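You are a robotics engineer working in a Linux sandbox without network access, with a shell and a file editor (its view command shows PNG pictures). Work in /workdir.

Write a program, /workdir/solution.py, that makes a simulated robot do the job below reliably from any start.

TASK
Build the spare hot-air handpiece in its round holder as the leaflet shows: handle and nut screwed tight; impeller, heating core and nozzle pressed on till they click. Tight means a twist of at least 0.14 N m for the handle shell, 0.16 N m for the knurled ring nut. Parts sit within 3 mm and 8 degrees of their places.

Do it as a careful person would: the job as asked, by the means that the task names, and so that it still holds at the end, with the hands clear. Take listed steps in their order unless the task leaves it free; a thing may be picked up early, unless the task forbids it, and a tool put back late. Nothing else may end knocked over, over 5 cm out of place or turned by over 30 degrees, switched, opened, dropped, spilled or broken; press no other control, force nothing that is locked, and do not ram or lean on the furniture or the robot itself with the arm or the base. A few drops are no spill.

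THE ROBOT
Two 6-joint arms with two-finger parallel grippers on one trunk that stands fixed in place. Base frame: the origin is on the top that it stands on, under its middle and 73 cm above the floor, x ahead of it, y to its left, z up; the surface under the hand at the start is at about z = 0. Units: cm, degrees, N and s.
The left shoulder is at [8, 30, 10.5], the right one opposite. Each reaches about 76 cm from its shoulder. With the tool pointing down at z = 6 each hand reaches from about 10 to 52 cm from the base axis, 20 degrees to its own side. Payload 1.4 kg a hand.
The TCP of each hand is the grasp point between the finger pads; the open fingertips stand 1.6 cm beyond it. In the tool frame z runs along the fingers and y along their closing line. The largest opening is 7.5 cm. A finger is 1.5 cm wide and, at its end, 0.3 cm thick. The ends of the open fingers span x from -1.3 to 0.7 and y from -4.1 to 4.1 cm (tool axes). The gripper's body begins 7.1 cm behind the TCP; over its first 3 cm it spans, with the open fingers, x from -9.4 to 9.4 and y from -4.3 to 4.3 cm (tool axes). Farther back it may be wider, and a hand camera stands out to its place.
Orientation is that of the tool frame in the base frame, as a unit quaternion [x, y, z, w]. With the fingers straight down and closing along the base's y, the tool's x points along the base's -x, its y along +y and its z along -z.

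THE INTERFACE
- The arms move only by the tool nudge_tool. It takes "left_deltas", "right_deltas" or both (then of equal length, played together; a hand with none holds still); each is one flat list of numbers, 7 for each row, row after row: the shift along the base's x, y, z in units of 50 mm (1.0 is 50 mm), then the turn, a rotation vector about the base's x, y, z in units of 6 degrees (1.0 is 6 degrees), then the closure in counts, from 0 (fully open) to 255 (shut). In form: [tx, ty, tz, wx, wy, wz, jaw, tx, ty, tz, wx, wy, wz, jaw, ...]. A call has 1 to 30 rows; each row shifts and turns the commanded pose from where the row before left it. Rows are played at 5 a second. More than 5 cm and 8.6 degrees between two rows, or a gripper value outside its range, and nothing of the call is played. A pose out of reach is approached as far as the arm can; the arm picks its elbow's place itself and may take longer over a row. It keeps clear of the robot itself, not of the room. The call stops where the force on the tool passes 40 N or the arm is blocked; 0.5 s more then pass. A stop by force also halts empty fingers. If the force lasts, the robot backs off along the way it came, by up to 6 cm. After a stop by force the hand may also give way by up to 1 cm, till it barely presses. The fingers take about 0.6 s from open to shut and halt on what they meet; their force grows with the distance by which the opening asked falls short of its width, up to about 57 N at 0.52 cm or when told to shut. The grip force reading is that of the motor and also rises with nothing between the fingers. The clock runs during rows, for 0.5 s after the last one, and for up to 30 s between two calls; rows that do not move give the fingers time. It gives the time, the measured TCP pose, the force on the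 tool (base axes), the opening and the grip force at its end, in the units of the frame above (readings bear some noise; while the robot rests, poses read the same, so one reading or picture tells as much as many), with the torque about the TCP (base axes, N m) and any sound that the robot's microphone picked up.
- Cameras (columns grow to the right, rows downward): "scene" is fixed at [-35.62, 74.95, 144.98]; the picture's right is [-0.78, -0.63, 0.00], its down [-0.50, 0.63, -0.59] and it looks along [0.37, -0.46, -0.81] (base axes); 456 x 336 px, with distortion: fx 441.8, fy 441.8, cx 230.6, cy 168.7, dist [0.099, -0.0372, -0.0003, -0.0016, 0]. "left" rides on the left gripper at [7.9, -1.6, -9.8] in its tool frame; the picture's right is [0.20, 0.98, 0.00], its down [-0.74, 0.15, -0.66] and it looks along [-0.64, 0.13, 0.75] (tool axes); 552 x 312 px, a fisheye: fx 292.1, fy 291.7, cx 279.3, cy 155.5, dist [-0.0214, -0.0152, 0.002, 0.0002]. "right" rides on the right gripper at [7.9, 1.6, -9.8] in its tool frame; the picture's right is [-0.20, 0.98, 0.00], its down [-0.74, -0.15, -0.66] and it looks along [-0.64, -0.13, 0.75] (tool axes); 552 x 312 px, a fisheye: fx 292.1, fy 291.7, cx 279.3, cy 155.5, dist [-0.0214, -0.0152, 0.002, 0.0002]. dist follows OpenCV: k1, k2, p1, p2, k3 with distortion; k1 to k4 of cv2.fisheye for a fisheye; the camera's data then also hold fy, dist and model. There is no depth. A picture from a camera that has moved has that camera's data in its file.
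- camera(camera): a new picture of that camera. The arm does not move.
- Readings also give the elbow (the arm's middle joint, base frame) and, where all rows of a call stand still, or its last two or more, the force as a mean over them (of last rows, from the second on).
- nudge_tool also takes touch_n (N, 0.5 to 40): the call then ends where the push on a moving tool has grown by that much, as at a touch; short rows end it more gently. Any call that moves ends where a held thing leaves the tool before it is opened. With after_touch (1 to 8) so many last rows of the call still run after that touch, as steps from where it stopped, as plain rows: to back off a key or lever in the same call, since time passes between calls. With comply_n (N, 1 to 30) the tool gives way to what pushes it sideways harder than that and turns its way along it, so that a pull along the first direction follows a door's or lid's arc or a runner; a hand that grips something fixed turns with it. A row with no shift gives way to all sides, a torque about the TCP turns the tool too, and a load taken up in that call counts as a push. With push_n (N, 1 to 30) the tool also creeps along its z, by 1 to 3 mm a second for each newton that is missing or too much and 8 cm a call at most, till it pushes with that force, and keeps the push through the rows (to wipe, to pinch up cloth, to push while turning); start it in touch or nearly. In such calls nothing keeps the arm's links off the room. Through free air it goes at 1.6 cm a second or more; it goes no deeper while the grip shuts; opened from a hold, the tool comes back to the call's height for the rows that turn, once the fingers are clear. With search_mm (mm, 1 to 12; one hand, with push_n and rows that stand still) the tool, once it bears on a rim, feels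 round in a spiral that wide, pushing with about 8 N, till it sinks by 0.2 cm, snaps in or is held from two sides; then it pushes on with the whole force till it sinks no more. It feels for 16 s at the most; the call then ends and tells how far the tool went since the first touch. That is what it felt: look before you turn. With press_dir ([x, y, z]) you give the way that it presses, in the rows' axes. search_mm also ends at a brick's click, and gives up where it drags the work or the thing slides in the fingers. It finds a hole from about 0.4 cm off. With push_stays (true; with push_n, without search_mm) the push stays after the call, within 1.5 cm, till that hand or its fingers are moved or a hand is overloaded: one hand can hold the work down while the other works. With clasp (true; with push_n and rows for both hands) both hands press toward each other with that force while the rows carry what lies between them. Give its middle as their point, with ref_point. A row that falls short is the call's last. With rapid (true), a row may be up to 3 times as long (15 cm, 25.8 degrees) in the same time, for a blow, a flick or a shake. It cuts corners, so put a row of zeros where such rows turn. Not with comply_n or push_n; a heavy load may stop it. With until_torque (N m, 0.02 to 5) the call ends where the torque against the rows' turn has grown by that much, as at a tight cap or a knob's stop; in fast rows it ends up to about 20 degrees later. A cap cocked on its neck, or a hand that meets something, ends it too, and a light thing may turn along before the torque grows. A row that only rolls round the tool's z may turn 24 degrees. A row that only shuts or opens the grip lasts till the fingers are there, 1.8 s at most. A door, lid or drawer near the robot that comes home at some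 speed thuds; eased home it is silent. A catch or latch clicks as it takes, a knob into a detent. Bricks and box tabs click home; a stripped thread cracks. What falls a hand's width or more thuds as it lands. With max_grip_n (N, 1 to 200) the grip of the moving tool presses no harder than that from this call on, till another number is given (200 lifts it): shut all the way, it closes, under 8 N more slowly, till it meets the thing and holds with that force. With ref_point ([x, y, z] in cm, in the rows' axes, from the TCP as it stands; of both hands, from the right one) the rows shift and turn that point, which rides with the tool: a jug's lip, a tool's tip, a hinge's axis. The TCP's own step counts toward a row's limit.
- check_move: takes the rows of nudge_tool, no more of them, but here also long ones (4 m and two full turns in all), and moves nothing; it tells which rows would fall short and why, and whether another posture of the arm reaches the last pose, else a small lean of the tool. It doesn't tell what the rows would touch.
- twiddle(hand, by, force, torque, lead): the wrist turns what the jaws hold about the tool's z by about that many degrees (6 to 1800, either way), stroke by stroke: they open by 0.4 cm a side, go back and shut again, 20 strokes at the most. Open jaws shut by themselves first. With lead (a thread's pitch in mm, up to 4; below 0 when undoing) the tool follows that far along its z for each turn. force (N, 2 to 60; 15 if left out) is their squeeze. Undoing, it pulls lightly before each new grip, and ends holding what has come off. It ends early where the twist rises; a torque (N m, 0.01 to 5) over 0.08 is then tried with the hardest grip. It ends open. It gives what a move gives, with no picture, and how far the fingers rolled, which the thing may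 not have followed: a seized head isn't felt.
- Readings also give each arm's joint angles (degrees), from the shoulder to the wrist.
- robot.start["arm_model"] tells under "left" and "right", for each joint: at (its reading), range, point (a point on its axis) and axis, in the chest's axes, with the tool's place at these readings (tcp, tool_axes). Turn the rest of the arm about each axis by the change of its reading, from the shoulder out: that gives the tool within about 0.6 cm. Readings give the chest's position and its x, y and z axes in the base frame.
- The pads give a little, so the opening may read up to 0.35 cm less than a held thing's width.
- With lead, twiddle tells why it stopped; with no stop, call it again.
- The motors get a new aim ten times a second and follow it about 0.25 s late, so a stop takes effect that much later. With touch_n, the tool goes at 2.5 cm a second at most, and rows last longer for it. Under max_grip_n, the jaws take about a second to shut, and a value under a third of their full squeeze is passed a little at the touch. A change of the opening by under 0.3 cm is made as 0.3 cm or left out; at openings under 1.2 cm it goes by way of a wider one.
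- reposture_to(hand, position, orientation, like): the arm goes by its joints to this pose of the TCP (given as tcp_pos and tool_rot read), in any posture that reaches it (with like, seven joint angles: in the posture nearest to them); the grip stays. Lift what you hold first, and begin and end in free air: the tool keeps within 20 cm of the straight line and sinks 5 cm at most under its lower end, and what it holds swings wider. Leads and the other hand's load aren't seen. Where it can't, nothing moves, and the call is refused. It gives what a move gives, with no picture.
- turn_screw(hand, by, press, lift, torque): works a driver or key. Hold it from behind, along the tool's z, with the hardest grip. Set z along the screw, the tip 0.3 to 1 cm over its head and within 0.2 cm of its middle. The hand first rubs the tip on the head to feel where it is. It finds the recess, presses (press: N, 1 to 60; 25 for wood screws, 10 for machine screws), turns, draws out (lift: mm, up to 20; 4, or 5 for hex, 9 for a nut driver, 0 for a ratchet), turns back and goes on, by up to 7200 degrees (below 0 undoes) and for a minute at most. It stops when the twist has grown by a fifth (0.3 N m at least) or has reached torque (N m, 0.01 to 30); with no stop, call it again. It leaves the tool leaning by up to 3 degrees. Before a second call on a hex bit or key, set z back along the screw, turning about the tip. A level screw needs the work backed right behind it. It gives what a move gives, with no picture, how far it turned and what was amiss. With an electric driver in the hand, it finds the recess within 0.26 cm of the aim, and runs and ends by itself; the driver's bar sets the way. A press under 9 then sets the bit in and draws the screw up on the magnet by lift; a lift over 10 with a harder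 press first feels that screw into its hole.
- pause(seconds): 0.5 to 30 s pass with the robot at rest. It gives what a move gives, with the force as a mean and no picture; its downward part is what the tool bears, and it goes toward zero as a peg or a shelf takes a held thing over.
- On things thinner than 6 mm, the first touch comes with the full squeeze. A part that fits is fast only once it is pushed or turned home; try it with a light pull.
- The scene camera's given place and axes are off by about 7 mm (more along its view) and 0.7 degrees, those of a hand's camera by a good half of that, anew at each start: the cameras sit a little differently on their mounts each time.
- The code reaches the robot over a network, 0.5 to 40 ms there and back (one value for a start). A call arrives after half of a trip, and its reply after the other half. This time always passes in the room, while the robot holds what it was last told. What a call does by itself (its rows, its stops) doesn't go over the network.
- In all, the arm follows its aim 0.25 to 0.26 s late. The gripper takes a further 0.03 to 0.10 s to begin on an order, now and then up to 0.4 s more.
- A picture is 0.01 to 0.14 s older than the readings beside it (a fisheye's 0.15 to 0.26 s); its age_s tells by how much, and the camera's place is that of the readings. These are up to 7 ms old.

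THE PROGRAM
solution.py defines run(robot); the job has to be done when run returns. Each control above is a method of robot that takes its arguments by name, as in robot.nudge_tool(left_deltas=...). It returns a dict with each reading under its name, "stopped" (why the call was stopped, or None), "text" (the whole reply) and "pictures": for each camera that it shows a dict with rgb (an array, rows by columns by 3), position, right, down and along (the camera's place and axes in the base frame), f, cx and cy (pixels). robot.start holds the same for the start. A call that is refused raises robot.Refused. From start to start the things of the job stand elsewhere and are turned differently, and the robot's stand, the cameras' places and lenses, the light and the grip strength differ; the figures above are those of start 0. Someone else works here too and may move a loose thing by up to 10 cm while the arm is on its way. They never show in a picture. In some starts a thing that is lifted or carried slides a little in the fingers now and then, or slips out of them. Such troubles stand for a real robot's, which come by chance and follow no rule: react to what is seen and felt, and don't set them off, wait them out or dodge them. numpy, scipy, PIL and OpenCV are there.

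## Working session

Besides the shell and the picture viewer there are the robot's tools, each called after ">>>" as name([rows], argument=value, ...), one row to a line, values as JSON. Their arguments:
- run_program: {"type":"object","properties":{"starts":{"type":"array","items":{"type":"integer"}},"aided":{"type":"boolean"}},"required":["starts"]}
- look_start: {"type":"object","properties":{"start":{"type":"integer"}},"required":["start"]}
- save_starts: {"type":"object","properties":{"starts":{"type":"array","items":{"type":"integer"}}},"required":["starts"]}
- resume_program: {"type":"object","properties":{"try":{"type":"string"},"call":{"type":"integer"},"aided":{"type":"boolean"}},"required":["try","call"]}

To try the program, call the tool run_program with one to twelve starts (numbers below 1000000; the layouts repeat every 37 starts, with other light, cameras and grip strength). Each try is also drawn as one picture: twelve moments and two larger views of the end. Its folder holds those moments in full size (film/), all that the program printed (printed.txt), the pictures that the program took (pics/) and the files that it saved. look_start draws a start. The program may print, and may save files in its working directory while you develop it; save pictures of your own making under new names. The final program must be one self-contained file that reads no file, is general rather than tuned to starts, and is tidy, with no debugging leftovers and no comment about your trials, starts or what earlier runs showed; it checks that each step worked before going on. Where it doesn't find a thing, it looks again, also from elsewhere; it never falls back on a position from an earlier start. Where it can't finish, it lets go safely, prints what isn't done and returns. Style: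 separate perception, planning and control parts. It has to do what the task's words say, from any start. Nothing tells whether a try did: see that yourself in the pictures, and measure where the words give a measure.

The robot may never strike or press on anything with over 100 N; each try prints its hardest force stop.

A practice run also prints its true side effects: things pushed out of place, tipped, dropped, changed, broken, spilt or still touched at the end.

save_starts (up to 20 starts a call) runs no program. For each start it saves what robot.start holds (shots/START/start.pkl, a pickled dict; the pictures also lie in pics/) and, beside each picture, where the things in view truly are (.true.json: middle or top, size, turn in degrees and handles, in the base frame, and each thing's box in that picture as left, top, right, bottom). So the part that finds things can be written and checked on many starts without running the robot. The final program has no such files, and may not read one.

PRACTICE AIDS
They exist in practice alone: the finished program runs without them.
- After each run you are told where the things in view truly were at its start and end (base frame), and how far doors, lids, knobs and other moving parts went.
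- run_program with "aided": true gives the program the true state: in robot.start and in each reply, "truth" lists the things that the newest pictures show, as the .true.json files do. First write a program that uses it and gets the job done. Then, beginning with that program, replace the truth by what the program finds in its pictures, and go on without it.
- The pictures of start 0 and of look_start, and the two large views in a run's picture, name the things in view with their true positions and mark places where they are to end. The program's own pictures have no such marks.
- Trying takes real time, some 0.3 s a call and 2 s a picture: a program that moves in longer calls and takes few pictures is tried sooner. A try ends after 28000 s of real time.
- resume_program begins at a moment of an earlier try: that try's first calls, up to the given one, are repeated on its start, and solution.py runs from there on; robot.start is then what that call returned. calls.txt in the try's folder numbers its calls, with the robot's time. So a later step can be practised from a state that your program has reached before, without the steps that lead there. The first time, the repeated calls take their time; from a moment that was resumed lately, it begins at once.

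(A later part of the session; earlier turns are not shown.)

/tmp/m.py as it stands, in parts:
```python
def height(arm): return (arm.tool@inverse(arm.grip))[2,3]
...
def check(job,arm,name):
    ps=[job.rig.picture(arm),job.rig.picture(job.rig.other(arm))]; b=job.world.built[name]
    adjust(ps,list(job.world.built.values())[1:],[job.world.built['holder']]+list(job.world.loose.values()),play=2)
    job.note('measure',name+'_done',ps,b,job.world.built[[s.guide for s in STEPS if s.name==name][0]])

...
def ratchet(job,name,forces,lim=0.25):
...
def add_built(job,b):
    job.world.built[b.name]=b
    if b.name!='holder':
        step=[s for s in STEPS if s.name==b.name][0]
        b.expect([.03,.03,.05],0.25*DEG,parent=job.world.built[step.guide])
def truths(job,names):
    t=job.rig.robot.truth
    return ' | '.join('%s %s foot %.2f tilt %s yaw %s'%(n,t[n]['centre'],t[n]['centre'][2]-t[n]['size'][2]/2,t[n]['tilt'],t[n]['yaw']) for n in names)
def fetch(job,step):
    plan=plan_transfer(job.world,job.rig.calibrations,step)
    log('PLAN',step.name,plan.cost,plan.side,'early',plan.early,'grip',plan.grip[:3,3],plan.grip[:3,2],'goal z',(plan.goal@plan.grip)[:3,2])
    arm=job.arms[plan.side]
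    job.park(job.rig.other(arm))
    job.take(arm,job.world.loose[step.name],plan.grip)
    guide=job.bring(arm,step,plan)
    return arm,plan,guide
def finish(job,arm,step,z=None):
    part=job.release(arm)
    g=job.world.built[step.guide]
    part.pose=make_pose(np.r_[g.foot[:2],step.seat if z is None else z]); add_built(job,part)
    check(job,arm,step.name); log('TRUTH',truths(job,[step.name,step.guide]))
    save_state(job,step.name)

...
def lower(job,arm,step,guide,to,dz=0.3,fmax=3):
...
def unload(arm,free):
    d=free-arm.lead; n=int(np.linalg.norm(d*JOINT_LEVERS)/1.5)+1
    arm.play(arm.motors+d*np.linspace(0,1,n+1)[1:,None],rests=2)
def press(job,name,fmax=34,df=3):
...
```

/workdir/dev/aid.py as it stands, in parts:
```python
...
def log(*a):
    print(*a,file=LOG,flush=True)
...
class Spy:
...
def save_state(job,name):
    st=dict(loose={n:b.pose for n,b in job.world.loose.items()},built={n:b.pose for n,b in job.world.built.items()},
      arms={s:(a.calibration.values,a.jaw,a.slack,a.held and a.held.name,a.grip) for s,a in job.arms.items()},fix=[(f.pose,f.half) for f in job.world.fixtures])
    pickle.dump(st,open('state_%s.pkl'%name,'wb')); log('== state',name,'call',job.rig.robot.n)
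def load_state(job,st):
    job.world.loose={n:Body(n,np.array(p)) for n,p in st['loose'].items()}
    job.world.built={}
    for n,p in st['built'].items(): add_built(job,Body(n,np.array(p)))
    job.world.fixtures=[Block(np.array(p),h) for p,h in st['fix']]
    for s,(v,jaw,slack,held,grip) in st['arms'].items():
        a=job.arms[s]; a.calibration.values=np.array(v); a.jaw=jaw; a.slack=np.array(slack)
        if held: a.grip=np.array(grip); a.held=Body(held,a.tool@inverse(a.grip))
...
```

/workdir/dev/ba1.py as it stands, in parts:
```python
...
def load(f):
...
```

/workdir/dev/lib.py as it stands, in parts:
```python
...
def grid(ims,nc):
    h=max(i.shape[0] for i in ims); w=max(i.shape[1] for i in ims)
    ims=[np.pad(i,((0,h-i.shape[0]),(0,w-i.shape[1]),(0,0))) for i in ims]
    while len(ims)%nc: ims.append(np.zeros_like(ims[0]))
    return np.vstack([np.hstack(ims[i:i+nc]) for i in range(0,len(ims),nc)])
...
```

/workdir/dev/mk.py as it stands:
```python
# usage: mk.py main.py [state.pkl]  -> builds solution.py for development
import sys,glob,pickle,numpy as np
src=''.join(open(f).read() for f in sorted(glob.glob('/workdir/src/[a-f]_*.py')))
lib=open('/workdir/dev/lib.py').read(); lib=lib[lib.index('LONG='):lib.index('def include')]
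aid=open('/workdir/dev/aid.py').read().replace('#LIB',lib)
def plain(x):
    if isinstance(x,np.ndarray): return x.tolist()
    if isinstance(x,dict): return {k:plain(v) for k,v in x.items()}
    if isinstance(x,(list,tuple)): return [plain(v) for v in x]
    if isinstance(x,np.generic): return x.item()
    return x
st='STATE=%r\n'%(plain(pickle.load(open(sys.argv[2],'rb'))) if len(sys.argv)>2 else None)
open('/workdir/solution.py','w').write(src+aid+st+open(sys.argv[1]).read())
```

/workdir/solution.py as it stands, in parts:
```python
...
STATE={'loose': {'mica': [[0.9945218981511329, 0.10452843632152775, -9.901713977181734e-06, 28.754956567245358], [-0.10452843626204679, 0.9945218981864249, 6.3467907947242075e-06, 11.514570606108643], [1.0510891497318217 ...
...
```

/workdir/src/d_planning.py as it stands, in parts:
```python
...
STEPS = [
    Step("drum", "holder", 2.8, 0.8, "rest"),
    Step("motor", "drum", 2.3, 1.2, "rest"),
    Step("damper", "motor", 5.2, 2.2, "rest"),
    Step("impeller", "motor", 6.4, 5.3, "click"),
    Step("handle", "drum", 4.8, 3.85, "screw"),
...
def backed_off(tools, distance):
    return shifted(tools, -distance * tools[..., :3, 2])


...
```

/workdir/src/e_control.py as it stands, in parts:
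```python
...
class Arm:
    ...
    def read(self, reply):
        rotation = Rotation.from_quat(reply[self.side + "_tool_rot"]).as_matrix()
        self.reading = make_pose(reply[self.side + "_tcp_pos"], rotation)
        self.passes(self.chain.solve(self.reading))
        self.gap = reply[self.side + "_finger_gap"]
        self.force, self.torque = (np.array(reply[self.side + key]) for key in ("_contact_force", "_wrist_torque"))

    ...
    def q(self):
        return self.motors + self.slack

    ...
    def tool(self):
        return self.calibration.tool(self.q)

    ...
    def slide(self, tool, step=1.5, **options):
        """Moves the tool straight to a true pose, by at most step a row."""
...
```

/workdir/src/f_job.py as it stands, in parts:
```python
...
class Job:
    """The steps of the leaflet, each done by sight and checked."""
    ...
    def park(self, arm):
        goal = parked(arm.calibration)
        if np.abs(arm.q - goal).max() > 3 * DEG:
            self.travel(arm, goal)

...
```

>>> resume_program(try="016_start1", call=685, aided=true)

```text
start 1: the program ran to its end; ended at 1074 s after 212 calls; force stops 0; side effects: none; picture: runs/017_start1/film.png
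truly, at the start (base frame, cm): blower drum middle [22.8, -4.5, 2.0], turned -167.0 degrees; blower motor middle [20.3, 18.9, 2.6], turned 133.0 degrees; yellow damper ring middle [35.9, 35.8, 1.4], turned -161.0 degrees; blue grip sleeve middle [39.1, 26.5, 2.5], turned 19.0 degrees; red trim ring middle [46.1, 10.6, 0.6], turned -169.0 degrees; mica sleeve middle [28.7, 11.5, 2.5], turned 84.0 degrees; steel barrel middle [34.4, -15.0, 3.7], turned -25.0 degrees; orange insulating ring middle [34.9, -7.2, 0.4], turned -152.0 degrees; perforated heat guard middle [12.8, -12.2, 1.6], turned 102.0 degrees; white impeller middle [40.9, -7.0, 0.7], turned -80.0 degrees; handle shell middle [20.6, 8.2, 2.3], turned -29.0 degrees; ceramic heating core middle [40.9, 13.0, 0.9], turned 89.0 degrees; knurled ring nut middle [42.1, -16.1, 1.4], turned 54.0 degrees; brass nozzle middle [20.9, -18.0, 1.1], turned 23.0 degrees; scrap tray middle [26.5, -36.5, 0.9], turned -90.0 degrees; leaflet middle [49.4, -47.0, 13.3], turned -90.0 degrees
truly, at the end (base frame, cm): blower drum middle [32.1, 4.0, 2.8], turned -90.0 degrees; blue grip sleeve middle [33.1, 4.0, 10.9], turned -15.0 degrees; red trim ring middle [33.1, 4.0, 14.0], turned 179.0 degrees; steel barrel middle [33.1, 4.0, 19.7], turned -30.0 degrees; handle shell middle [33.1, 4.0, 10.4], turned 48.0 degrees; knurled ring nut middle [33.1, 4.0, 16.8], turned 75.0 degrees; brass nozzle middle [20.9, -18.0, 1.1], turned 23.0 degrees; leaflet middle [61.1, 2.4, 13.3], turned -87.0 degrees; scrap tray middle [26.5, -36.5, 0.9], turned -90.0 degrees
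```

```bash
cd /workdir; cut -c1-230 runs/017_start1/log.txt
```

```text
PLAN mica 0.7566479311250714 left early 0.0 grip [-0.83  0.48  4.26] [ 0.66 -0.38 -0.64] goal z [ 0.66 -0.38 -0.64]
4 t=858 take mica est [28.8 11.5  0. ] tilt 0.1 err [1.07 0.03 0.01] mm tilt_true 0 moved [ 0.47 -0.14  0.12 -0.06  0.11  0.  ] play [-0.84  0.41  1.05  0.11  0.13 -0.39] sup 0.77
18 t=872 gripped 1.93 2.00 [-0.59  0.79 -1.04  0.09  0.04  0.22]
23 t=879 measure mica est [32.99  3.77 23.77] tilt 0.3 err [1.02 0.59 0.66] mm tilt_true 1 | core est [33.13  4.05 16.03] tilt 0.3 err [0.44 0.48 0.3 ] mm tilt_true 0 | rel [-1.75 -2.75 77.36] ang 0.2 play [-0.94  0.66  0.39  0.01
36 t=887 measure mica est [33.29  3.99 22.96] tilt 0.5 err [1.1  0.78 0.64] mm tilt_true 1 | core est [33.14  4.04 16.03] tilt 0.5 err [0.66 0.37 0.3 ] mm tilt_true 0 | rel [ 0.97 -0.43 69.36] ang 0.3 play [-0.84  0.18  0.09  0.03
== state over_mica call 43
    foot z 21.82 lat [-0.11  0.14] F [ 0.6 -1.8  0.2] lead [ 0.05 -0.66  0.63 -0.68  0.08 -0.11] f -0.3
    foot z 21.20 lat [0.19 0.44] F [ 0.9 -0.7 -0.4] lead [ 0.15 -0.17  0.12 -0.16 -0.01 -0.12] f -0.1
    foot z 20.52 lat [0.19 0.67] F [ 0.5 -1.2  0.7] lead [-0.03 -0.03 -0.   -0.08  0.12  0.04] f -0.1
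    foot z 19.78 lat [0.41 0.58] F [ 0.3 -1.4  0.3] lead [-0.14 -0.09  0.02 -0.15  0.1   0.13] f -0.1
    foot z 19.30 lat [0.42 0.74] F [ 1.3 -0.5  1. ] lead [-0.23 -0.08  0.47 -0.51  0.18  0.28] f 0.2
    foot z 18.51 lat [-0.23  0.37] F [ 0.6 -1.5  0.3] lead [-0.21  0.17 -0.   -0.18  0.15  0.19] f 0.1
    foot z 17.77 lat [-0.28 -0.55] F [ 1.3 -0.5  0.5] lead [-0.15  0.06  0.05 -0.21  0.21  0.24] f 0.0
    foot z 17.07 lat [-0.33 -0.34] F [ 0.4 -0.5  0.8] lead [-0.11 -0.04  0.19 -0.36  0.14  0.12] f 0.0
    foot z 17.06 lat [ 1.18 -1.99] F [ 0.4 -0.9  2.6] lead [-0.18 -0.    0.67 -0.17  0.13  0.15] f 0.7
    foot z 17.01 lat [ 0.93 -0.96] F [-0.8 -0.3  3.1] lead [-0.24  0.49  0.52  0.43  0.04  0.04] f 1.3
    foot z 16.98 lat [ 1.16 -1.12] F [-1.2  1.   2.6] lead [-0.22  0.94  0.33  1.13  0.06  0.1 ] f 1.8
    foot z 17.00 lat [ 1.49 -0.97] F [-1.4  1.1  3. ] lead [-0.13  1.3   0.29  1.61 -0.07  0.04] f 2.3
    foot z 16.97 lat [ 0.89 -1.36] F [-0.2  1.3  3. ] lead [-0.33  1.43  0.57  1.82  0.24  0.14] f 2.8
    foot z 16.95 lat [ 1.11 -1.18] F [-0.7  1.6  3.3] lead [-0.25  1.46  0.92  1.95  0.14  0.05] f 3.3
62 t=912 measure mica est [33.13  4.03 17.07] tilt 0.1 err [1.21 0.29 0.71] mm tilt_true 0 | core est [33.13  4.03 16.07] tilt 0.4 err [0.54 0.21 0.71] mm tilt_true 0 | rel [-0.14  0.04 10.  ] ang 0.5 play [-0.91  0.47  0.02  0.08
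TRUTH mica [33.0, 4.0, 19.5] foot 17.00 tilt 0 yaw 91.0 | core [33.1, 4.0, 19.2] foot 16.00 tilt 0 yaw 133.0
== state mica call 62
PLAN barrel 1.1565391441153827 right early 0.0 grip [ 0.33 -0.19  6.66] [-0.66  0.38 -0.64] goal z [ 0.66  0.38 -0.64]
66 t=921 take barrel est [ 34.35 -15.02   0.05] tilt 0.3 err [-0.33 -0.3   0.48] mm tilt_true 0 moved [-0.44 -0.17  0.63  0.1   0.25  0.  ] play [ 0.29 -0.14  0.04  0.53 -0.18  0.05] sup 0.44
77 t=932 gripped 2.46 2.56 [ 1.77  0.32  2.04  0.29 -0.31 -0.23]
82 t=940 measure barrel est [33.18  4.13 23.83] tilt 1.3 err [-0.49  0.52 -0.7 ] mm tilt_true 1 | mica est [33.11  3.92 17.12] tilt 0.4 err [ 1.19 -0.92  1.23] mm tilt_true 0 | rel [ 0.51  2.49 67.06] ang 1.1 play [ 0.93  0.87 -0.
88 t=943 measure barrel est [33.1   3.89 22.64] tilt 0.9 err [-0.1  -0.63  0.39] mm tilt_true 1 | mica est [33.12  3.95 17.11] tilt 0.3 err [ 1.19 -0.65  1.1 ] mm tilt_true 0 | rel [-0.23 -0.24 55.3 ] ang 0.6 play [ 0.88  0.8   0.
== state over_barrel call 96
    foot z 21.62 lat [-1.01  0.06] F [0.9 1.1 0.6] lead [ 0.01 -0.04  0.19 -0.15  0.09  0.04] f 0.1
    foot z 20.83 lat [-0.14  0.37] F [0.5 2.3 0.2] lead [ 0.12  0.18 -0.36  0.29 -0.14  0.07] f -0.1
    foot z 20.36 lat [0.21 1.55] F [0.8 0.7 1.2] lead [ 0.19  0.04  0.23  0.15 -0.43  0.17] f 0.3
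    foot z 20.14 lat [1.16 1.68] F [1.1 0.8 0.2] lead [ 0.31  0.85 -0.33  1.28 -0.61  0.06] f 1.1
    foot z 19.86 lat [1.55 1.49] F [-0.4 -0.1  0.9] lead [ 0.21  1.09 -0.12  1.6  -0.58  0.09] f 1.7
    foot z 18.70 lat [-0.45 -2.15] F [0.4 0.5 0.9] lead [ 0.32  1.06 -0.8   1.73 -0.66 -0.06] f 1.0
    foot z 17.86 lat [-0.45 -1.55] F [ 0.5  1.4 -0.7] lead [ 0.31  0.26  0.38  0.34 -0.74 -0.2 ] f 0.8
    foot z 16.87 lat [-0.52 -0.52] F [ 0.3  0.  -1.4] lead [ 0.3   0.4  -0.37  0.75 -0.68  0.  ] f 0.3
    foot z 16.31 lat [-0.96  0.58] F [0.6 0.6 0. ] lead [ 0.21  0.36  0.01  0.39 -0.72  0.14] f 0.5
    foot z 15.95 lat [-0.01  0.96] F [0.1 0.7 2.6] lead [ 0.12  0.7  -0.01  0.63 -0.6   0.31] f 1.0
    foot z 15.94 lat [0.23 1.39] F [-1.   0.2  1.7] lead [ 0.23  1.19 -0.33  1.29 -0.76  0.1 ] f 1.4
    foot z 15.94 lat [0.33 1.45] F [-0.1  0.4  3.3] lead [ 0.1   1.58 -0.53  1.77 -0.52  0.12] f 1.9
    foot z 15.92 lat [0.44 1.48] F [-0.8 -0.8  0.8] lead [ 0.02  1.68 -0.3   1.9  -0.46  0.1 ] f 2.3
    foot z 15.92 lat [0.51 1.35] F [-0.8  0.   4.2] lead [-0.16  1.71  0.03  1.95 -0.15  0.13] f 2.8
    foot z 15.88 lat [0.26 0.87] F [-0.9 -0.6  5. ] lead [-0.16  1.94  0.03  2.29 -0.19  0.18] f 3.2
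116 t=970 measure barrel est [33.14  4.   16.11] tilt 0.2 err [ 0.41 -0.14  1.08] mm tilt_true 0 | mica est [33.13  3.98 17.15] tilt 0.5 err [0.27 0.58 1.53] mm tilt_true 0 | rel [  0.15   0.11 -10.46] ang 0.3 play [ 1.32  0.69 -0
TRUTH barrel [33.1, 4.0, 19.7] foot 16.00 tilt 0 yaw -30.0 | mica [33.1, 3.9, 19.5] foot 17.00 tilt 0 yaw 89.0
== state barrel call 116
PLAN insulator 8.81932313557034 left early 0.0 grip [0.54 0.31 1.86] [-0.43 -0.25 -0.87] goal z [ 0.35 -0.35 -0.87]
120 t=980 take insulator est [34.91 -7.27  0.01] tilt 0.3 err [ 0.06 -0.66  0.09] mm tilt_true 0 moved [-0.1  -0.11 -0.04 -0.16 -0.29  0.  ] play [-1.85 -0.22  1.09 -0.18  0.09  0.05] sup 0.69
127 t=989 gripped 3.10 3.24 [ 1.48 -2.09  0.82  0.13  0.18 -0.24]
132 t=997 measure insulator est [33.03  3.62 25.18] tilt 2.0 err [ 1.2   0.25 -0.17] mm tilt_true 0 | barrel est [33.14  4.06 16.06] tilt 0.2 err [0.51 0.67 0.56] mm tilt_true 0 | rel [-1.28 -4.6  91.25] ang 2.0 play [-0.64  0.37 
141 t=1002 measure insulator est [33.3   3.97 23.71] tilt 0.1 err [ 1.98 -1.28 -1.86] mm tilt_true 2 | barrel est [33.13  4.05 16.13] tilt 0.4 err [0.17 0.7  1.29] mm tilt_true 0 | rel [ 1.92 -1.19 75.84] ang 0.4 play [-0.19  0.18
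== state over_insulator call 147
    foot z 23.39 lat [-0.65  0.46] F [-0.4 -1.1  2.1] lead [ 0.05  0.17  0.58 -0.3  -0.1   0.03] f 1.1
    foot z 23.32 lat [ 0.97 -1.32] F [1.1 1.2 3.5] lead [ 0.13  1.33  0.12  0.92 -0.21  0.02] f 2.8
    foot z 23.29 lat [ 1.37 -1.82] F [-1.4  0.7  3.1] lead [ 0.12  1.95  0.49  1.45 -0.32 -0.14] f 4.7
155 t=1014 measure insulator est [33.13  4.05 16.27] tilt 0.3 err [ 0.32  0.48 -0.27] mm tilt_true 0 | barrel est [33.14  4.04 16.08] tilt 0.1 err [0.42 0.49 0.81] mm tilt_true 0 | rel [-0.08  0.05  1.91] ang 0.3 play [-0.12  0.08
TRUTH insulator [33.1, 4.0, 16.7] foot 16.30 tilt 0 yaw -180.0 | barrel [33.1, 4.0, 19.7] foot 16.00 tilt 0 yaw -30.0
== state insulator call 155
PLAN nut 1.025589593465586 right early 0.0 grip [-0.4  -0.7   2.23] [ 0.32  0.56 -0.77] goal z [ 0.45  0.45 -0.77]
159 t=1022 take nut est [ 42.04 -16.02   0.03] tilt 0.1 err [-0.63  0.81 -0.18] mm tilt_true 0 moved [-0.13  0.51 -0.13 -0.04 -0.06  0.  ] play [-0.1  -0.32  0.49  0.08 -0.19 -0.04] sup 0.67
171 t=1034 gripped 4.21 4.28 [ 1.14  0.61  1.63  0.27  0.01 -0.01]
176 t=1042 measure nut est [32.88  3.93 25.28] tilt 1.1 err [-1.41 -0.83  0.34] mm tilt_true 1 | barrel est [33.03  3.92 16.03] tilt 0.4 err [-0.92 -0.6   0.35] mm tilt_true 0 | rel [-1.02 -0.33 92.5 ] ang 1.2 play [-0.66 -0.22  0
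184 t=1046 measure nut est [33.09  4.   24.02] tilt 0.8 err [-0.31  0.04  0.73] mm tilt_true 1 | barrel est [33.11  3.96 16.02] tilt 0.1 err [ 0.08 -0.33  0.25] mm tilt_true 0 | rel [-0.13  0.31 79.99] ang 0.7 play [ 0.46  0.34  0
== state over_nut call 192
    foot z 22.91 lat [0.26 1.16] F [1.2 0.7 1.1] lead [-0.27 -0.55  0.56 -0.25  0.16  0.09] f -0.2
    foot z 22.24 lat [-1.2  -0.71] F [1.1 1.5 1.5] lead [-0.26 -0.15  0.08 -0.08  0.06 -0.1 ] f -0.1
    foot z 21.55 lat [0.17 0.88] F [0.7 0.1 0.5] lead [-0.39 -0.42  0.49 -0.27  0.26 -0.08] f -0.1
    foot z 21.03 lat [-0.33  0.18] F [ 0.9 -0.6 -0.3] lead [-0.47 -0.45  0.91 -0.58  0.35 -0.07] f 0.2
    foot z 20.30 lat [-0.68  0.57] F [0.6 0.9 0.3] lead [-0.48 -0.11  0.27  0.01  0.32  0.02] f 0.2
    foot z 19.69 lat [-0.19  0.28] F [0.3 1.3 0.5] lead [-0.55 -0.29  0.76 -0.38  0.51  0.11] f 0.4
    foot z 18.90 lat [-0.19 -0.  ] F [0.8 1.4 1.5] lead [-0.59 -0.4   0.76 -0.46  0.51  0.14] f 0.2
    foot z 18.00 lat [0.51 0.69] F [ 0.4 -0.1  0.4] lead [-0.59 -0.82  0.93 -0.53  0.49  0.19] f -0.2
    foot z 17.47 lat [0.56 0.38] F [ 0.2  0.1 -0.2] lead [-0.55 -0.51  0.7  -0.08  0.41  0.03] f 0.1
    foot z 16.85 lat [-0.5  -0.51] F [0.4 1.7 0.8] lead [-0.54 -0.08  0.25  0.25  0.31 -0.06] f 0.3
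    foot z 16.28 lat [-0.04 -0.03] F [0.5 1.  0.2] lead [-0.53  0.18  0.09  0.44  0.28 -0.05] f 0.5
    foot z 15.79 lat [ 0.26 -0.49] F [ 0.4 -0.3  1.1] lead [-0.65  0.24  0.46  0.07  0.5   0.06] f 0.9
    foot z 15.38 lat [0.54 0.32] F [0.4 0.2 3.2] lead [-0.52  0.31  0.91 -0.17  0.3  -0.02] f 1.4
    foot z 15.34 lat [0.99 0.88] F [-0.7 -1.3  5.8] lead [-0.46  0.78  1.4  -0.19  0.31 -0.05] f 2.5
    foot z 15.29 lat [1.72 1.52] F [-1.9 -0.5  5.9] lead [-0.38  1.39  1.54  0.37  0.27 -0.14] f 3.7
212 t=1074 measure nut est [33.04  3.98 15.46] tilt 0.3 err [-0.64 -0.26  0.06] mm tilt_true 0 | barrel est [33.03  3.98 16.01] tilt 0.3 err [-0.9  -0.31  0.09] mm tilt_true 0 | rel [ 0.07 -0.01 -5.53] ang 0.3 play [ 0.63  0.66 -0
TRUTH nut [33.1, 4.0, 16.8] foot 15.45 tilt 0 yaw 75.0 | barrel [33.1, 4.0, 19.7] foot 16.00 tilt 0 yaw -30.0
== state nut call 212
```

```bash
cd /workdir; cat > dev/m2.py <<'E'

def run(robot):
    job=Job(Spy(robot)); load_state(job,STATE)
    ratchet(job,'nut',[20]*14,0.25)
    arm=[a for a in job.arms.values() if a.gap<7 and np.linalg.norm(a.tool[:3,3]-job.world.built['nut'].middle)<4][0]
    arm.slide(backed_off(arm.tool,5))
    b=job.world.built['nut']; b.pose[2,3]=14.85; add_built(job,b); check(job,arm,'nut'); log(truths(job,['nut']))
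    save_state(job,'nut_tight')
    for step in STEPS[12:]:
        arm,plan,guide=fetch(job,step)
        save_state(job,'over_'+step.name)
        free=lower(job,arm,step,guide,step.seat+plan.early-(0.3 if plan.early==0 else 0),0.7 if step.name=='guard' else 0.3,2)
        unload(arm,free)
        finish(job,arm,step,height(arm))
    press(job,'nozzle')
    for a in job.arms.values(): job.park(a)
E
cat dev/m0.py dev/m2.py > /tmp/m.py; python3 dev/mk.py /tmp/m.py runs/017_start1/state_nut.pkl; tail -1 runs/017_start1/calls.txt
```

```text
897 1073.6 s camera
```

>>> resume_program(try="017_start1", call=897, aided=true)

```text
start 1: the program ran to its end; ended at 1531 s after 347 calls; force stops 0; side effects: hg guard on the floor; picture: runs/018_start1/film.png
truly, at the start (base frame, cm): blower drum middle [22.8, -4.5, 2.0], turned -167.0 degrees; blower motor middle [20.3, 18.9, 2.6], turned 133.0 degrees; yellow damper ring middle [35.9, 35.8, 1.4], turned -161.0 degrees; blue grip sleeve middle [39.1, 26.5, 2.5], turned 19.0 degrees; red trim ring middle [46.1, 10.6, 0.6], turned -169.0 degrees; mica sleeve middle [28.7, 11.5, 2.5], turned 84.0 degrees; steel barrel middle [34.4, -15.0, 3.7], turned -25.0 degrees; orange insulating ring middle [34.9, -7.2, 0.4], turned -152.0 degrees; perforated heat guard middle [12.8, -12.2, 1.6], turned 102.0 degrees; white impeller middle [40.9, -7.0, 0.7], turned -80.0 degrees; handle shell middle [20.6, 8.2, 2.3], turned -29.0 degrees; ceramic heating core middle [40.9, 13.0, 0.9], turned 89.0 degrees; knurled ring nut middle [42.1, -16.1, 1.4], turned 54.0 degrees; brass nozzle middle [20.9, -18.0, 1.1], turned 23.0 degrees; scrap tray middle [26.5, -36.5, 0.9], turned -90.0 degrees; leaflet middle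 [49.4, -47.0, 13.3], turned -90.0 degrees
truly, at the end (base frame, cm): blower drum middle [32.4, 4.0, 4.2], turned -90.0 degrees; blue grip sleeve middle [36.6, 4.1, 11.3], turned -18.0 degrees; red trim ring middle [37.8, 4.2, 14.1], turned 177.0 degrees; steel barrel middle [40.0, 4.3, 19.4], turned -91.0 degrees; handle shell middle [36.3, 4.1, 10.8], turned 50.0 degrees; knurled ring nut middle [38.8, 4.2, 16.7], turned -36.0 degrees; brass nozzle middle [17.2, 2.3, 1.1], turned 45.0 degrees; scrap tray middle [26.5, -36.5, 0.9], turned -90.0 degrees; new blue charging board middle [23.0, -47.5, 1.8], turned -90.0 degrees; white rest block middle [23.0, -47.5, 0.7], turned -90.0 degrees; orange back cover middle [19.5, -57.5, 3.4], turned -90.0 degrees; leaflet middle [49.4, -47.0, 13.3], turned -90.0 degrees
```

```bash
cd /workdir; cut -c1-250 runs/018_start1/log.txt | sed 's/| drum.*//; s/tau.*core/core/'
```

```text
STROKES 3.6748719814775983 left 9 [ 0.74  0.2  -0.64] [32.11  3.72 17.56]
  stroke 0 0 turned -40.6 F [ 0.9 -0.6  1.4] T [-0.03  0.02  0.02] grip 20 41.0 nut [35.3, 6.5, 24.1] yaw 70.0 tilt 13 
  stroke 0 1 turned -39.8 F [-1.4  0.3 -0.9] T [0.   0.   0.03] grip 20 41.2 nut [35.5, 6.5, 23.3] yaw 65.0 tilt 7 
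  stroke 0 2 turned -40.2 F [-2.2 -0.4  1.8] T [ 0.   -0.02  0.03] grip 20 40.7 nut [36.5, 5.2, 23.3] yaw 57.0 tilt 19 
  stroke 1 0 turned -40.0 F [ 0.1 -1.7  0.7] T [-0.02  0.02  0.  ] grip 20 35.0 nut [37.2, 4.4, 23.2] yaw -6.0 tilt 20 
  stroke 1 1 turned -40.1 F [-1.  -0.8 -0.8] T [ 0.02 -0.04  0.  ] grip 20 35.5 nut [37.2, 4.4, 23.2] yaw -6.0 tilt 20 
  stroke 1 2 turned -39.9 F [-1.7 -0.3 -0.3] T [ 0.   -0.01  0.06] grip 20 35.3 nut [37.2, 4.4, 23.2] yaw -6.0 tilt 20 
  stroke 2 0 turned -40.2 F [ 0.1 -0.9  0.8] T [0.   0.03 0.02] grip 20 0.1 nut [36.6, 3.9, 17.1] yaw -34.0 tilt 14 
  stroke 2 1 turned -39.7 F [-1.4  0.4 -0.1] T [0.   0.01 0.  ] grip 20 0.1 nut [36.6, 3.9, 17.1] yaw -34.0 tilt 14 
  stroke 2 2 turned -39.9 F [-1.7  0.4 -1.6] T [0.01 0.01 0.03] grip 20 0.0 nut [36.6, 3.9, 17.1] yaw -34.0 tilt 14 
  stroke 3 0 turned -40.0 F [ 0.4 -1.5  0.6] T [0.04 0.01 0.03] grip 20 41.5 nut [36.8, 4.3, 17.1] yaw -35.0 tilt 15 
  stroke 3 1 turned -39.8 F [-1.2 -0.5 -0.6] T [-0.03 -0.01  0.  ] grip 20 40.7 nut [36.8, 4.3, 17.1] yaw -35.0 tilt 15 
  stroke 3 2 turned -40.1 F [-1.9  0.2 -1.7] T [ 0.03 -0.03  0.04] grip 20 40.7 nut [36.8, 4.3, 17.1] yaw -35.0 tilt 15 
  stroke 4 0 turned -40.3 F [ 0.6 -0.4 -0.1] T [-0.05  0.02  0.02] grip 20 0.1 nut [37.6, 4.3, 17.0] yaw -35.0 tilt 18 
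  stroke 4 1 turned -40.0 F [-1.1  0.3  0.1] T [-0.02  0.01  0.  ] grip 20 0.1 nut [37.6, 4.3, 17.0] yaw -35.0 tilt 18 
  stroke 4 2 turned -40.0 F [-2.  -0.2 -1.1] T [-0.01 -0.03  0.  ] grip 20 0.1 nut [37.6, 4.3, 17.0] yaw -35.0 tilt 18 
  stroke 5 0 turned -40.2 F [ 0.8 -0.8  0. ] T [ 0.   -0.01  0.05] grip 20 0.0 nut [37.9, 4.3, 17.0] yaw -35.0 tilt 19 
  stroke 5 1 turned -40.0 F [-1.3 -0.2 -0.5] T [-0.02  0.01 -0.04] grip 20 0.1 nut [37.9, 4.3, 17.0] yaw -35.0 tilt 19 
  stroke 5 2 turned -40.2 F [-1.6 -0.1 -1.3] T [ 0.01 -0.02  0.  ] grip 20 0.1 nut [37.9, 4.3, 17.0] yaw -35.0 tilt 19 
  stroke 6 0 turned -39.8 F [-0.3 -0.5  1.2] T [0.   0.   0.01] grip 20 3.8 nut [38.2, 4.2, 16.9] yaw -36.0 tilt 20 
  stroke 6 1 turned -40.2 F [-0.4  0.  -1. ] T [-0.01 -0.02  0.05] grip 20 4.3 nut [38.2, 4.2, 16.9] yaw -36.0 tilt 20 
  stroke 6 2 turned -40.0 F [-1.7  0.3 -0.5] T [-0.02  0.02  0.  ] grip 20 3.8 nut [38.2, 4.2, 16.9] yaw -36.0 tilt 20 
  stroke 7 0 turned -40.0 F [ 0.3 -1.6 -0.6] T [0.03 0.   0.02] grip 20 3.8 nut [38.6, 4.1, 16.8] yaw -36.0 tilt 22 
  stroke 7 1 turned -39.9 F [-0.3  0.6 -1. ] T [-0.01  0.   -0.01] grip 20 3.5 nut [38.6, 4.1, 16.8] yaw -36.0 tilt 22 
  stroke 7 2 turned -39.9 F [-0.5  0.2 -0.9] T [0.   0.01 0.01] grip 20 4.3 nut [38.6, 4.1, 16.8] yaw -36.0 tilt 22 
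  stroke 8 0 turned -40.1 F [-1.1 -0.9  0.5] T [0.03 0.02 0.02] grip 20 0.1 nut [38.7, 4.2, 16.7] yaw -36.0 tilt 22 
  stroke 8 1 turned -39.7 F [-0.2 -0.3  0.7] T [ 0.    0.   -0.03] grip 20 0.1 nut [38.7, 4.2, 16.7] yaw -36.0 tilt 22 
  stroke 8 2 turned -39.9 F [-1.4  0.1  0.6] T [ 0.01 -0.03  0.03] grip 20 0.1 nut [38.7, 4.2, 16.7] yaw -36.0 tilt 22 
  stroke 9 0 turned -39.8 F [ 0.6 -0.8  0.6] T [0.   0.04 0.01] grip 20 0.1 nut [38.7, 4.2, 16.7] yaw -36.0 tilt 22 
  stroke 9 1 turned -39.8 F [-0.4  0.4 -0.1] T [ 0.   -0.01  0.01] grip 20 0.1 nut [38.7, 4.2, 16.7] yaw -36.0 tilt 22 
  stroke 9 2 turned -40.1 F [-2.2  0.3 -0.8] T [ 0.05 -0.02  0.02] grip 20 0.0 nut [38.7, 4.2, 16.7] yaw -36.0 tilt 22 
  stroke 10 0 turned -40.1 F [ 0.2 -1.   0.8] T [ 0.03 -0.02  0.05] grip 20 0.1 nut [38.8, 4.2, 16.7] yaw -36.0 tilt 23 
  stroke 10 1 turned -39.9 F [-0.7  0.3 -0.6] T [-0.02  0.01  0.01] grip 20 0.0 nut [38.8, 4.2, 16.7] yaw -36.0 tilt 23 
  stroke 10 2 turned -40.0 F [-1.5  0.5 -1.4] T [0.01 0.   0.  ] grip 20 0.0 nut [38.8, 4.2, 16.7] yaw -36.0 tilt 23 
  stroke 11 0 turned -40.2 F [ 0.1 -0.6  0.7] T [0.03 0.02 0.01] grip 20 0.0 nut [38.8, 4.2, 16.7] yaw -36.0 tilt 23 
  stroke 11 1 turned -39.8 F [-0.3  0.1  0.1] T [-0.01 -0.03  0.  ] grip 20 0.1 nut [38.8, 4.2, 16.7] yaw -36.0 tilt 23 
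  stroke 11 2 turned -40.1 F [-0.8  0.2 -0.7] T [-0.01  0.   -0.01] grip 20 0.1 nut [38.8, 4.2, 16.7] yaw -36.0 tilt 23 
  stroke 12 0 turned -40.1 F [-0.2 -0.4  2. ] T [ 0.   -0.01  0.03] grip 20 0.1 nut [38.8, 4.2, 16.7] yaw -36.0 tilt 23 
  stroke 12 1 turned -39.8 F [ 0.   0.  -0.1] T [-0.01  0.    0.01] grip 20 0.1 nut [38.8, 4.2, 16.7] yaw -36.0 tilt 23 
  stroke 12 2 turned -40.2 F [-1.6  0.1 -0.8] T [-0.02  0.    0.01] grip 20 0.0 nut [38.8, 4.2, 16.7] yaw -36.0 tilt 23 
  stroke 13 0 turned -40.5 F [0.2 0.1 0.5] T [-0.04 -0.02  0.04] grip 20 41.3 nut [38.8, 4.2, 16.7] yaw -36.0 tilt 23 
  stroke 13 1 turned -40.0 F [-0.4 -0.2 -0.7] T [ 0.   -0.01  0.05] grip 20 41.0 nut [38.8, 4.2, 16.7] yaw -36.0 tilt 23 
  stroke 13 2 turned -40.0 F [-0.5  0.5 -0.7] T [ 0.02 -0.01  0.01] grip 20 41.0 nut [38.8, 4.2, 16.7] yaw -36.0 tilt 23 
204 t=1368 measure nut est [32.99  3.96 14.8 ] tilt 0.4 err [-58.09  -2.47  -5.46] mm tilt_true 23 | barrel est [32.97  3.97 15.96] tilt 0.5 err [-70.53  -3.46   2.64] mm tilt_true 23 | rel [  0.13  -0.11 -11.61] ang 0.3 play [ 0.5  -0.39 -0.21 -0.06
nut [38.8, 4.2, 16.7] foot 15.35 tilt 23 yaw -36.0
== state nut_tight call 204
PLAN guard 1.2497687235378772 left early 0.0 grip [0.   0.8  2.58] [-0.   -0.64 -0.77] goal z [ 0.45 -0.45 -0.77]
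208 t=1381 take guard est [ 12.72 -12.26  -0.01] tilt 0.2 err [-0.76 -0.7  -0.08] mm tilt_true 0 moved [-0.31 -0.04 -0.16  0.19  0.11  0.  ] play [ 0.36  0.8   0.45 -0.06 -0.08  0.12] sup 0.66
218 t=1392 gripped 3.25 3.36 [ 0.32  0.07 -0.04  0.03 -0.08 -0.09]
223 t=1400 measure guard est [32.56  3.97 25.04] tilt 3.6 err [ 0.3   0.98 -0.61] mm tilt_true 1 | barrel est [33.06  3.95 15.98] tilt 0.2 err [-69.52  -3.48   2.79] mm tilt_true 23 | rel [-4.72  0.14 90.64] ang 3.8 play [-0.06  0.56  0.14  0.09 -0.0
236 t=1410 measure guard est [33.1   3.84 23.86] tilt 0.4 err [ 0.91 -0.7  -0.38] mm tilt_true 5 | barrel est [33.11  3.94 16.04] tilt 0.4 err [-68.99  -3.85   3.39] mm tilt_true 23 | rel [ 0.08 -0.49 78.24] ang 0.1 play [-1.38  0.7   0.02  0.01 -0. 
== state over_guard call 241
    foot z 22.90 lat [-1.44  1.45] F [ 0.8 -0.5 -0.8] lead [-0.04  0.15 -0.1  -0.27  0.   -0.03] f -0.1
    foot z 22.30 lat [ 0.4  -0.23] F [ 1.8 -0.3  0.6] lead [-0.06 -0.04  0.33 -0.53  0.06 -0.13] f 0.1
    foot z 21.49 lat [ 1.15 -0.46] F [-1.6  0.  -0.7] lead [-0.17 -0.29  0.33 -0.37  0.16  0.01] f -0.1
    foot z 20.71 lat [-0.02  0.68] F [ 0.5 -0.1 -0.6] lead [-0.04 -0.21  0.11 -0.3   0.01 -0.16] f -0.2
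    foot z 20.09 lat [-0.4   1.21] F [ 1.3 -0.6 -0.3] lead [-0.18  0.29 -0.32 -0.06  0.05 -0.11] f -0.1
    foot z 19.48 lat [0.04 0.05] F [-1.   2.1 -2.3] lead [-0.18  0.4  -0.27 -0.06  0.12 -0.06] f 0.1
    foot z 18.77 lat [ 0.5  -0.06] F [ 1.8  0.  -0.4] lead [-0.17  0.44 -0.41  0.17 -0.03 -0.13] f 0.1
    foot z 18.12 lat [-0.62 -0.04] F [ 0.5 -0.9 -0.1] lead [-0.09  0.17  0.13 -0.47 -0.03 -0.12] f 0.1
    foot z 17.29 lat [-0.64  0.14] F [-0.1  0.4  0.5] lead [-0.03  0.26 -0.19 -0.31 -0.05 -0.12] f -0.1
    foot z 17.34 lat [-0.07 -0.37] F [0.1 0.1 0.4] lead [ 0.04  0.42 -0.07 -0.31 -0.15 -0.08] f 0.2
    foot z 17.35 lat [ 0.48 -0.79] F [ 0.3  0.3 -0.3] lead [ 0.09  0.44  0.21 -0.36 -0.46 -0.24] f 0.6
    foot z 16.96 lat [-0.42  0.1 ] F [-1.3  1.6 -2.6] lead [ 0.09  0.44 -0.14 -0.11 -0.44 -0.15] f 0.3
   [call 256 nudge_tool] {} STOP: None | heard: thud, thud
258 t=1434 measure guard est [33.08  3.97 16.94] tilt 0.1 err [662.84 174.65 886.44] mm tilt_true 90 | barrel est [33.08  3.97 15.98] tilt 0.4 err [-69.19  -3.51   2.84] mm tilt_true 23 | rel [-0.01 -0.    9.6 ] ang 0.4 play [ 0.58  0.23 -0.32  0.08 
TRUTH guard [-33.2, -13.5, -70.1] foot -71.70 tilt 90 yaw -1.0 | barrel [40.0, 4.3, 19.4] foot 15.70 tilt 23 yaw -91.0
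== state guard call 258
PLAN nozzle 1.3753996031681872 right early 0.0 grip [-0.49  0.    0.25] [0.98 0.   0.17] goal z [0.7  0.7  0.17]
262 t=1441 take nozzle est [ 19.39 -18.66   1.89] tilt 114.7 err [ 0.35 -0.04  0.15] mm tilt_true 115 moved [ 1.02 -0.11 -0.   -0.17  0.14 -0.21] play [ 0.46 -0.04  0.34  0.1  -0.19 -0.1 ] sup 0.57
268 t=1448 gripped 2.95 3.12 [-1.05 -0.56 -1.14 -0.12  0.12  0.29]
273 t=1460 measure nozzle est [32.99  3.77 24.77] tilt 1.2 err [-0.54  1.63 -1.81] mm tilt_true 1 | barrel est [33.1   3.99 16.02] tilt 0.0 err [-68.99  -3.11   3.23] mm tilt_true 23 | rel [-1.14 -2.2  87.47] ang 1.2 play [-0.64 -0.08 -0.79 -0.02 -0.
282 t=1466 measure nozzle est [33.04  3.89 23.85] tilt 1.7 err [-0.19  0.31 -0.98] mm tilt_true 1 | barrel est [33.09  3.99 16.06] tilt 0.3 err [-69.21  -3.28   3.58] mm tilt_true 23 | rel [-0.25 -0.66 77.95] ang 2.0 play [-0.61 -0.59 -0.74  0.04 -0.
== state over_nozzle call 290
    foot z 23.91 lat [-0.18  1.28] F [-0.3 -0.1  0.4] lead [-0.05 -0.09  0.28  0.66 -0.08  0.24] f 0.4
    foot z 23.74 lat [-0.23  0.73] F [0.2 0.8 0.5] lead [-0.17 -0.36  0.23  1.43  0.23  0.39] f 0.5
    foot z 23.39 lat [-0.19  0.45] F [ 0.  -0.1 -1.1] lead [-0.21 -0.31  0.41  0.9   0.3   0.36] f 0.4
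    foot z 23.04 lat [-0.62 -0.39] F [-0.4 -0.2  1.5] lead [-0.31 -0.06  0.37  0.52  0.38  0.25] f 0.4
    foot z 22.82 lat [-0.62 -0.46] F [-0.4  0.1  0.2] lead [-0.38  0.4   0.49 -0.31  0.43  0.15] f 0.5
    foot z 22.52 lat [0.12 0.6 ] F [-0.1  0.1  0.2] lead [-0.4   0.3   0.63 -0.4   0.44  0.11] f 0.5
    foot z 22.32 lat [-0.15  1.07] F [-0.3 -0.9  0.4] lead [-0.32  0.21  0.83 -0.37  0.27  0.08] f 0.6
    foot z 22.04 lat [-0.29 -0.99] F [0.1 0.4 0.6] lead [-0.32  0.44  0.65 -0.38  0.37 -0.01] f 0.6
    foot z 21.88 lat [-0.   -0.74] F [0.1 0.1 1.1] lead [-0.38  0.54  0.5  -0.23  0.37 -0.13] f 0.6
   [call 301 nudge_tool] {} STOP: None | heard: thud
304 t=1486 measure nozzle est [33.05  4.   21.93] tilt 0.2 err [158.47  17.05 226.81] mm tilt_true 115 | barrel est [33.06  3.99 15.99] tilt 0.2 err [-69.51  -3.18   2.93] mm tilt_true 23 | rel [ 0.09  0.2  59.37] ang 0.3 play [ 0.18  0.04 -0.38 -0.0
TRUTH nozzle [17.2, 2.3, 1.1] foot -0.75 tilt 115 yaw 45.0 | barrel [40.0, 4.3, 19.4] foot 15.70 tilt 23 yaw -91.0
== state nozzle call 304
PRESS 9.500498001409717 left soft 0.35 cm/N [ 0.35 -0.36 -0.86] [32.87  4.18 23.54] [-44.51   6.68 -16.47 -23.52  -0.59   2.64]
310 t=1497 measure nozzle est [33.05  4.02 21.91] tilt 0.9 err [158.79  17.15 226.57] mm tilt_true 115 | barrel est [33.03  3.98 15.97] tilt 0.1 err [-69.76  -3.21   2.69] mm tilt_true 23 | rel [ 0.31  0.4  59.38] ang 0.9 play [ 0.04  0.21  0.12  0.0
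== state hold_nozzle call 318
  f 3 move [-2.86  3.35 -8.78  1.73  1.65  0.11] F [ 0.4 -0.7  0.5] lead [ 0.04  0.07  0.1   0.2  -0.1  -0.04] tau [-0.1  -0.1  -0.28 -0.24 -0.08  0.01] nozzle [17.2, 2.3, 1.1] foot -0.75 tilt 115 yaw 45.0 | handle [36.3, 4.1, 10.8] foot 4.25 tilt 23
  f 6 move [ -5.47   5.92 -20.49   2.99   2.97   0.01] F [ 0.3 -0.5  0. ] lead [-0.03 -0.26  0.25 -0.36 -0.    0.04] tau [-0.06  0.09 -0.06 -0.11 -0.03  0.  ] nozzle [17.2, 2.3, 1.1] foot -0.75 tilt 115 yaw 45.0 | handle [36.3, 4.1, 10.8] foot 4.25 t
  f 9 move [ -4.06   4.51 -29.56   2.86   2.91   0.05] F [ 0.1 -0.2  1.3] lead [-0.01 -0.87  1.13 -0.91  0.03  0.04] tau [ 0.01 -0.41 -0.42 -0.12  0.02  0.03] nozzle [17.2, 2.3, 1.1] foot -0.75 tilt 115 yaw 45.0 | handle [36.3, 4.1, 10.8] foot 4.25 t
  f 12 move [ -4.7    5.04 -39.63   2.72   2.73   0.08] F [ 0.6 -1.1  0.3] lead [ 0.06 -0.95  1.14 -0.92 -0.08  0.02] tau [-0.14  0.03 -0.27 -0.28 -0.05 -0.  ] nozzle [17.2, 2.3, 1.1] foot -0.75 tilt 115 yaw 45.0 | handle [36.3, 4.1, 10.8] foot 4.25 
  f 15 move [ -4.5    4.9  -49.52   2.48   2.47   0.06] F [ 0.6 -0.8  0. ] lead [-0.08 -0.94  1.02 -0.58 -0.09  0.03] tau [-0.04  0.08 -0.18 -0.23 -0.02  0.02] nozzle [17.2, 2.3, 1.1] foot -0.75 tilt 115 yaw 45.0 | handle [36.3, 4.1, 10.8] foot 4.25 
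  f 18 move [ -5.54   6.32 -58.65   2.44   2.37   0.12] F [ 0.2 -0.7 -0.2] lead [-0.07 -0.63  0.77 -0.39 -0.16  0.02] tau [-0.11  0.13 -0.04 -0.12 -0.05  0.04] nozzle [17.2, 2.3, 1.1] foot -0.75 tilt 115 yaw 45.0 | handle [36.3, 4.1, 10.8] foot 4.25 
  f 21 move [ -6.37   7.33 -67.97   2.78   2.68   0.07] F [ 0.1 -0.8 -0.3] lead [-0.09 -0.65  0.97 -0.81 -0.12  0.09] tau [-0.17  0.16 -0.02 -0.11 -0.09  0.04] nozzle [17.2, 2.3, 1.1] foot -0.75 tilt 115 yaw 45.0 | handle [36.3, 4.1, 10.8] foot 4.25 
  f 24 move [ -6.29   6.66 -78.5    2.7    2.71  -0.01] F [1.  0.2 1.1] lead [-0.06 -0.73  0.92 -0.77 -0.07  0.15] tau [ 0.31 -0.31 -0.44 -0.18  0.18 -0.06] nozzle [17.2, 2.3, 1.1] foot -0.75 tilt 115 yaw 45.0 | handle [36.3, 4.1, 10.8] foot 4.25 til
  f 27 move [ -6.57   6.14 -88.78   2.8    2.82  -0.04] F [ 1.1 -1.1  0. ] lead [ 0.01 -1.01  1.19 -1.   -0.15  0.14] tau [-0.03  0.07 -0.34 -0.37 -0.01 -0.03] nozzle [17.2, 2.3, 1.1] foot -0.75 tilt 115 yaw 45.0 | handle [36.3, 4.1, 10.8] foot 4.25 
  f 30 move [ -7.04   6.81 -98.01   2.71   2.71  -0.04] F [ 1.2 -0.6  1. ] lead [ 0.01 -1.01  1.34 -1.22 -0.07  0.16] tau [ 0.15 -0.27 -0.59 -0.35  0.08 -0.03] nozzle [17.2, 2.3, 1.1] foot -0.75 tilt 115 yaw 45.0 | handle [36.3, 4.1, 10.8] foot 4.25 
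  f 33 move [  -8.71    8.3  -107.29    2.32    2.47    0.06] F [ 1.2 -0.5  0.1] lead [-0.04 -0.27  0.6  -0.87  0.    0.06] tau [ 0.14  0.01 -0.31 -0.28  0.06 -0.05] nozzle [17.2, 2.3, 1.1] foot -0.75 tilt 115 yaw 45.0 | handle [36.3, 4.1, 10.8] foot
  unloaded [  -8.89    8.38 -107.23    2.32    2.47   -0.03] [-0.4  0.1 -0.1]
  opened [  -8.91    8.36 -107.33    2.32    2.47   -0.05]
345 t=1525 measure nozzle est [32.96  4.05 21.88] tilt 0.6 err [157.82  17.59 226.31] mm tilt_true 115 | barrel est [32.97  4.01 15.93] tilt 0.3 err [-70.43  -2.73   2.28] mm tilt_true 23 | rel [ 0.12  0.18 59.54] ang 0.8 play [ 0.3  -0.25 -0.31  0.1
nozzle [17.2, 2.3, 1.1] foot -0.75 tilt 115 yaw 45.0 | handle [36.3, 4.1, 10.8] foot 4.25 tilt 23 yaw 50.0
```

```bash
cd /workdir; sed -n '897,915p' runs/018_start1/calls.txt; ls runs/018_start1/film runs/018_start1/pics | head -40
```

```text
897 1073.5 s camera
898 1078.2 s nudge_tool
899 1079.3 s nudge_tool
900 1081.9 s nudge_tool
901 1083.3 s nudge_tool
902 1084.0 s nudge_tool
903 1084.7 s nudge_tool
904 1085.4 s nudge_tool
905 1086.1 s nudge_tool
906 1086.8 s nudge_tool
907 1087.7 s nudge_tool
908 1088.4 s nudge_tool
909 1089.1 s nudge_tool
910 1093.4 s nudge_tool
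911 1095.7 s nudge_tool
912 1095.7 s camera
913 1098.0 s nudge_tool
914 1098.1 s camera
915 1100.4 s nudge_tool
runs/018_start1/film:
00_849s.png
01_894s.png
02_942s.png
03_994s.png
04_1047s.png
05_1105s.png
06_1228s.png
07_1296s.png
08_1366s.png
09_1439s.png
10_1515s.png
11_1531s.png

runs/018_start1/pics:
1008_right.json
1008_right.png
1010_right.json
1010_right.png
1012_right.json
1012_right.png
1021_right.json
1021_right.png
1023_right.json
1023_right.png
1025_right.json
1025_right.png
1038_right.json
1038_right.png
1040_right.json
1040_right.png
1042_right.json
1042_right.png
1048_right.json
1048_right.png
1050_right.json
1050_right.png
1052_right.json
1052_right.png
1064_right.json
```

View /workdir/runs/018_start1/film.png

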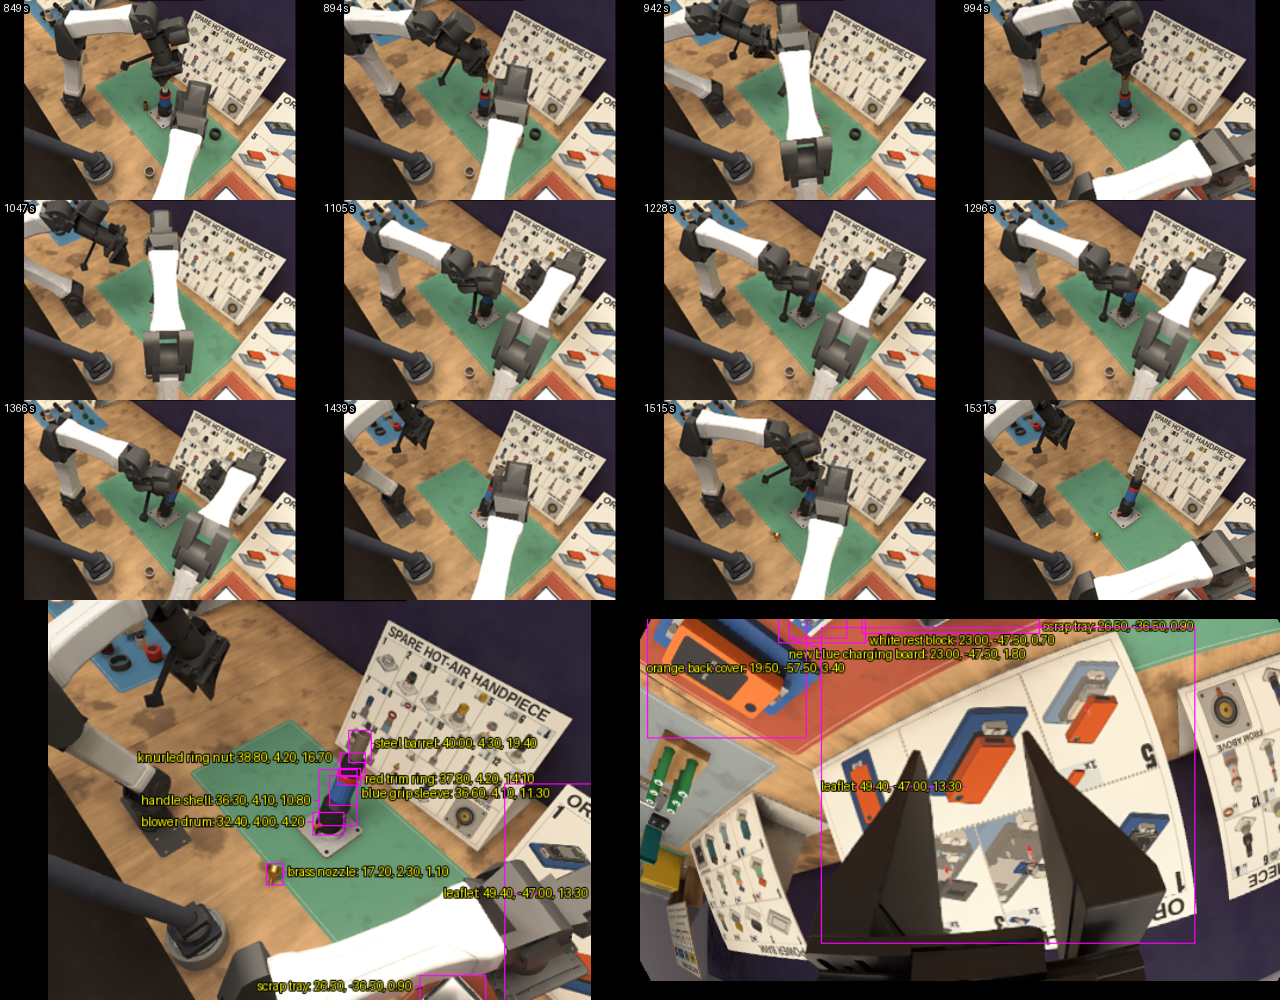

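```bash
cd /workdir; cat > /tmp/q.py <<'E'
exec(open('/workdir/dev/lib.py').read())
import json
ims=[]
for n in ('896_right','897_left','912_right','914_right'):
    import os
    for r in ('018','017'):
        f=f'runs/{r}_start1/pics/{n}.png'
        if os.path.exists(f):
            ims.append(cv2.imread(f)[::-1,::-1]); print(f,json.load(open(f[:-3]+'json'))); break
cv2.imwrite('view/q.png',grid(ims,2))
E
python3 /tmp/q.py | cut -c1-330; ls runs/017_start1/pics | tail -4;  ls runs/018_start1/pics | sort -n | head -8
```

```text
961_right.json
961_right.png
962_left.json
962_left.png
963_left.json
963_left.png
978_right.json
978_right.png
980_right.json
980_right.png
982_right.json
982_right.pngTraceback (most recent call last):
  File "/tmp/q.py", line 10, in <module>
    cv2.imwrite('view/q.png',grid(ims,2))
                             ~~~~^^^^^^^
  File "<string>", line 13, in grid
ValueError: max() iterable argument is empty
```

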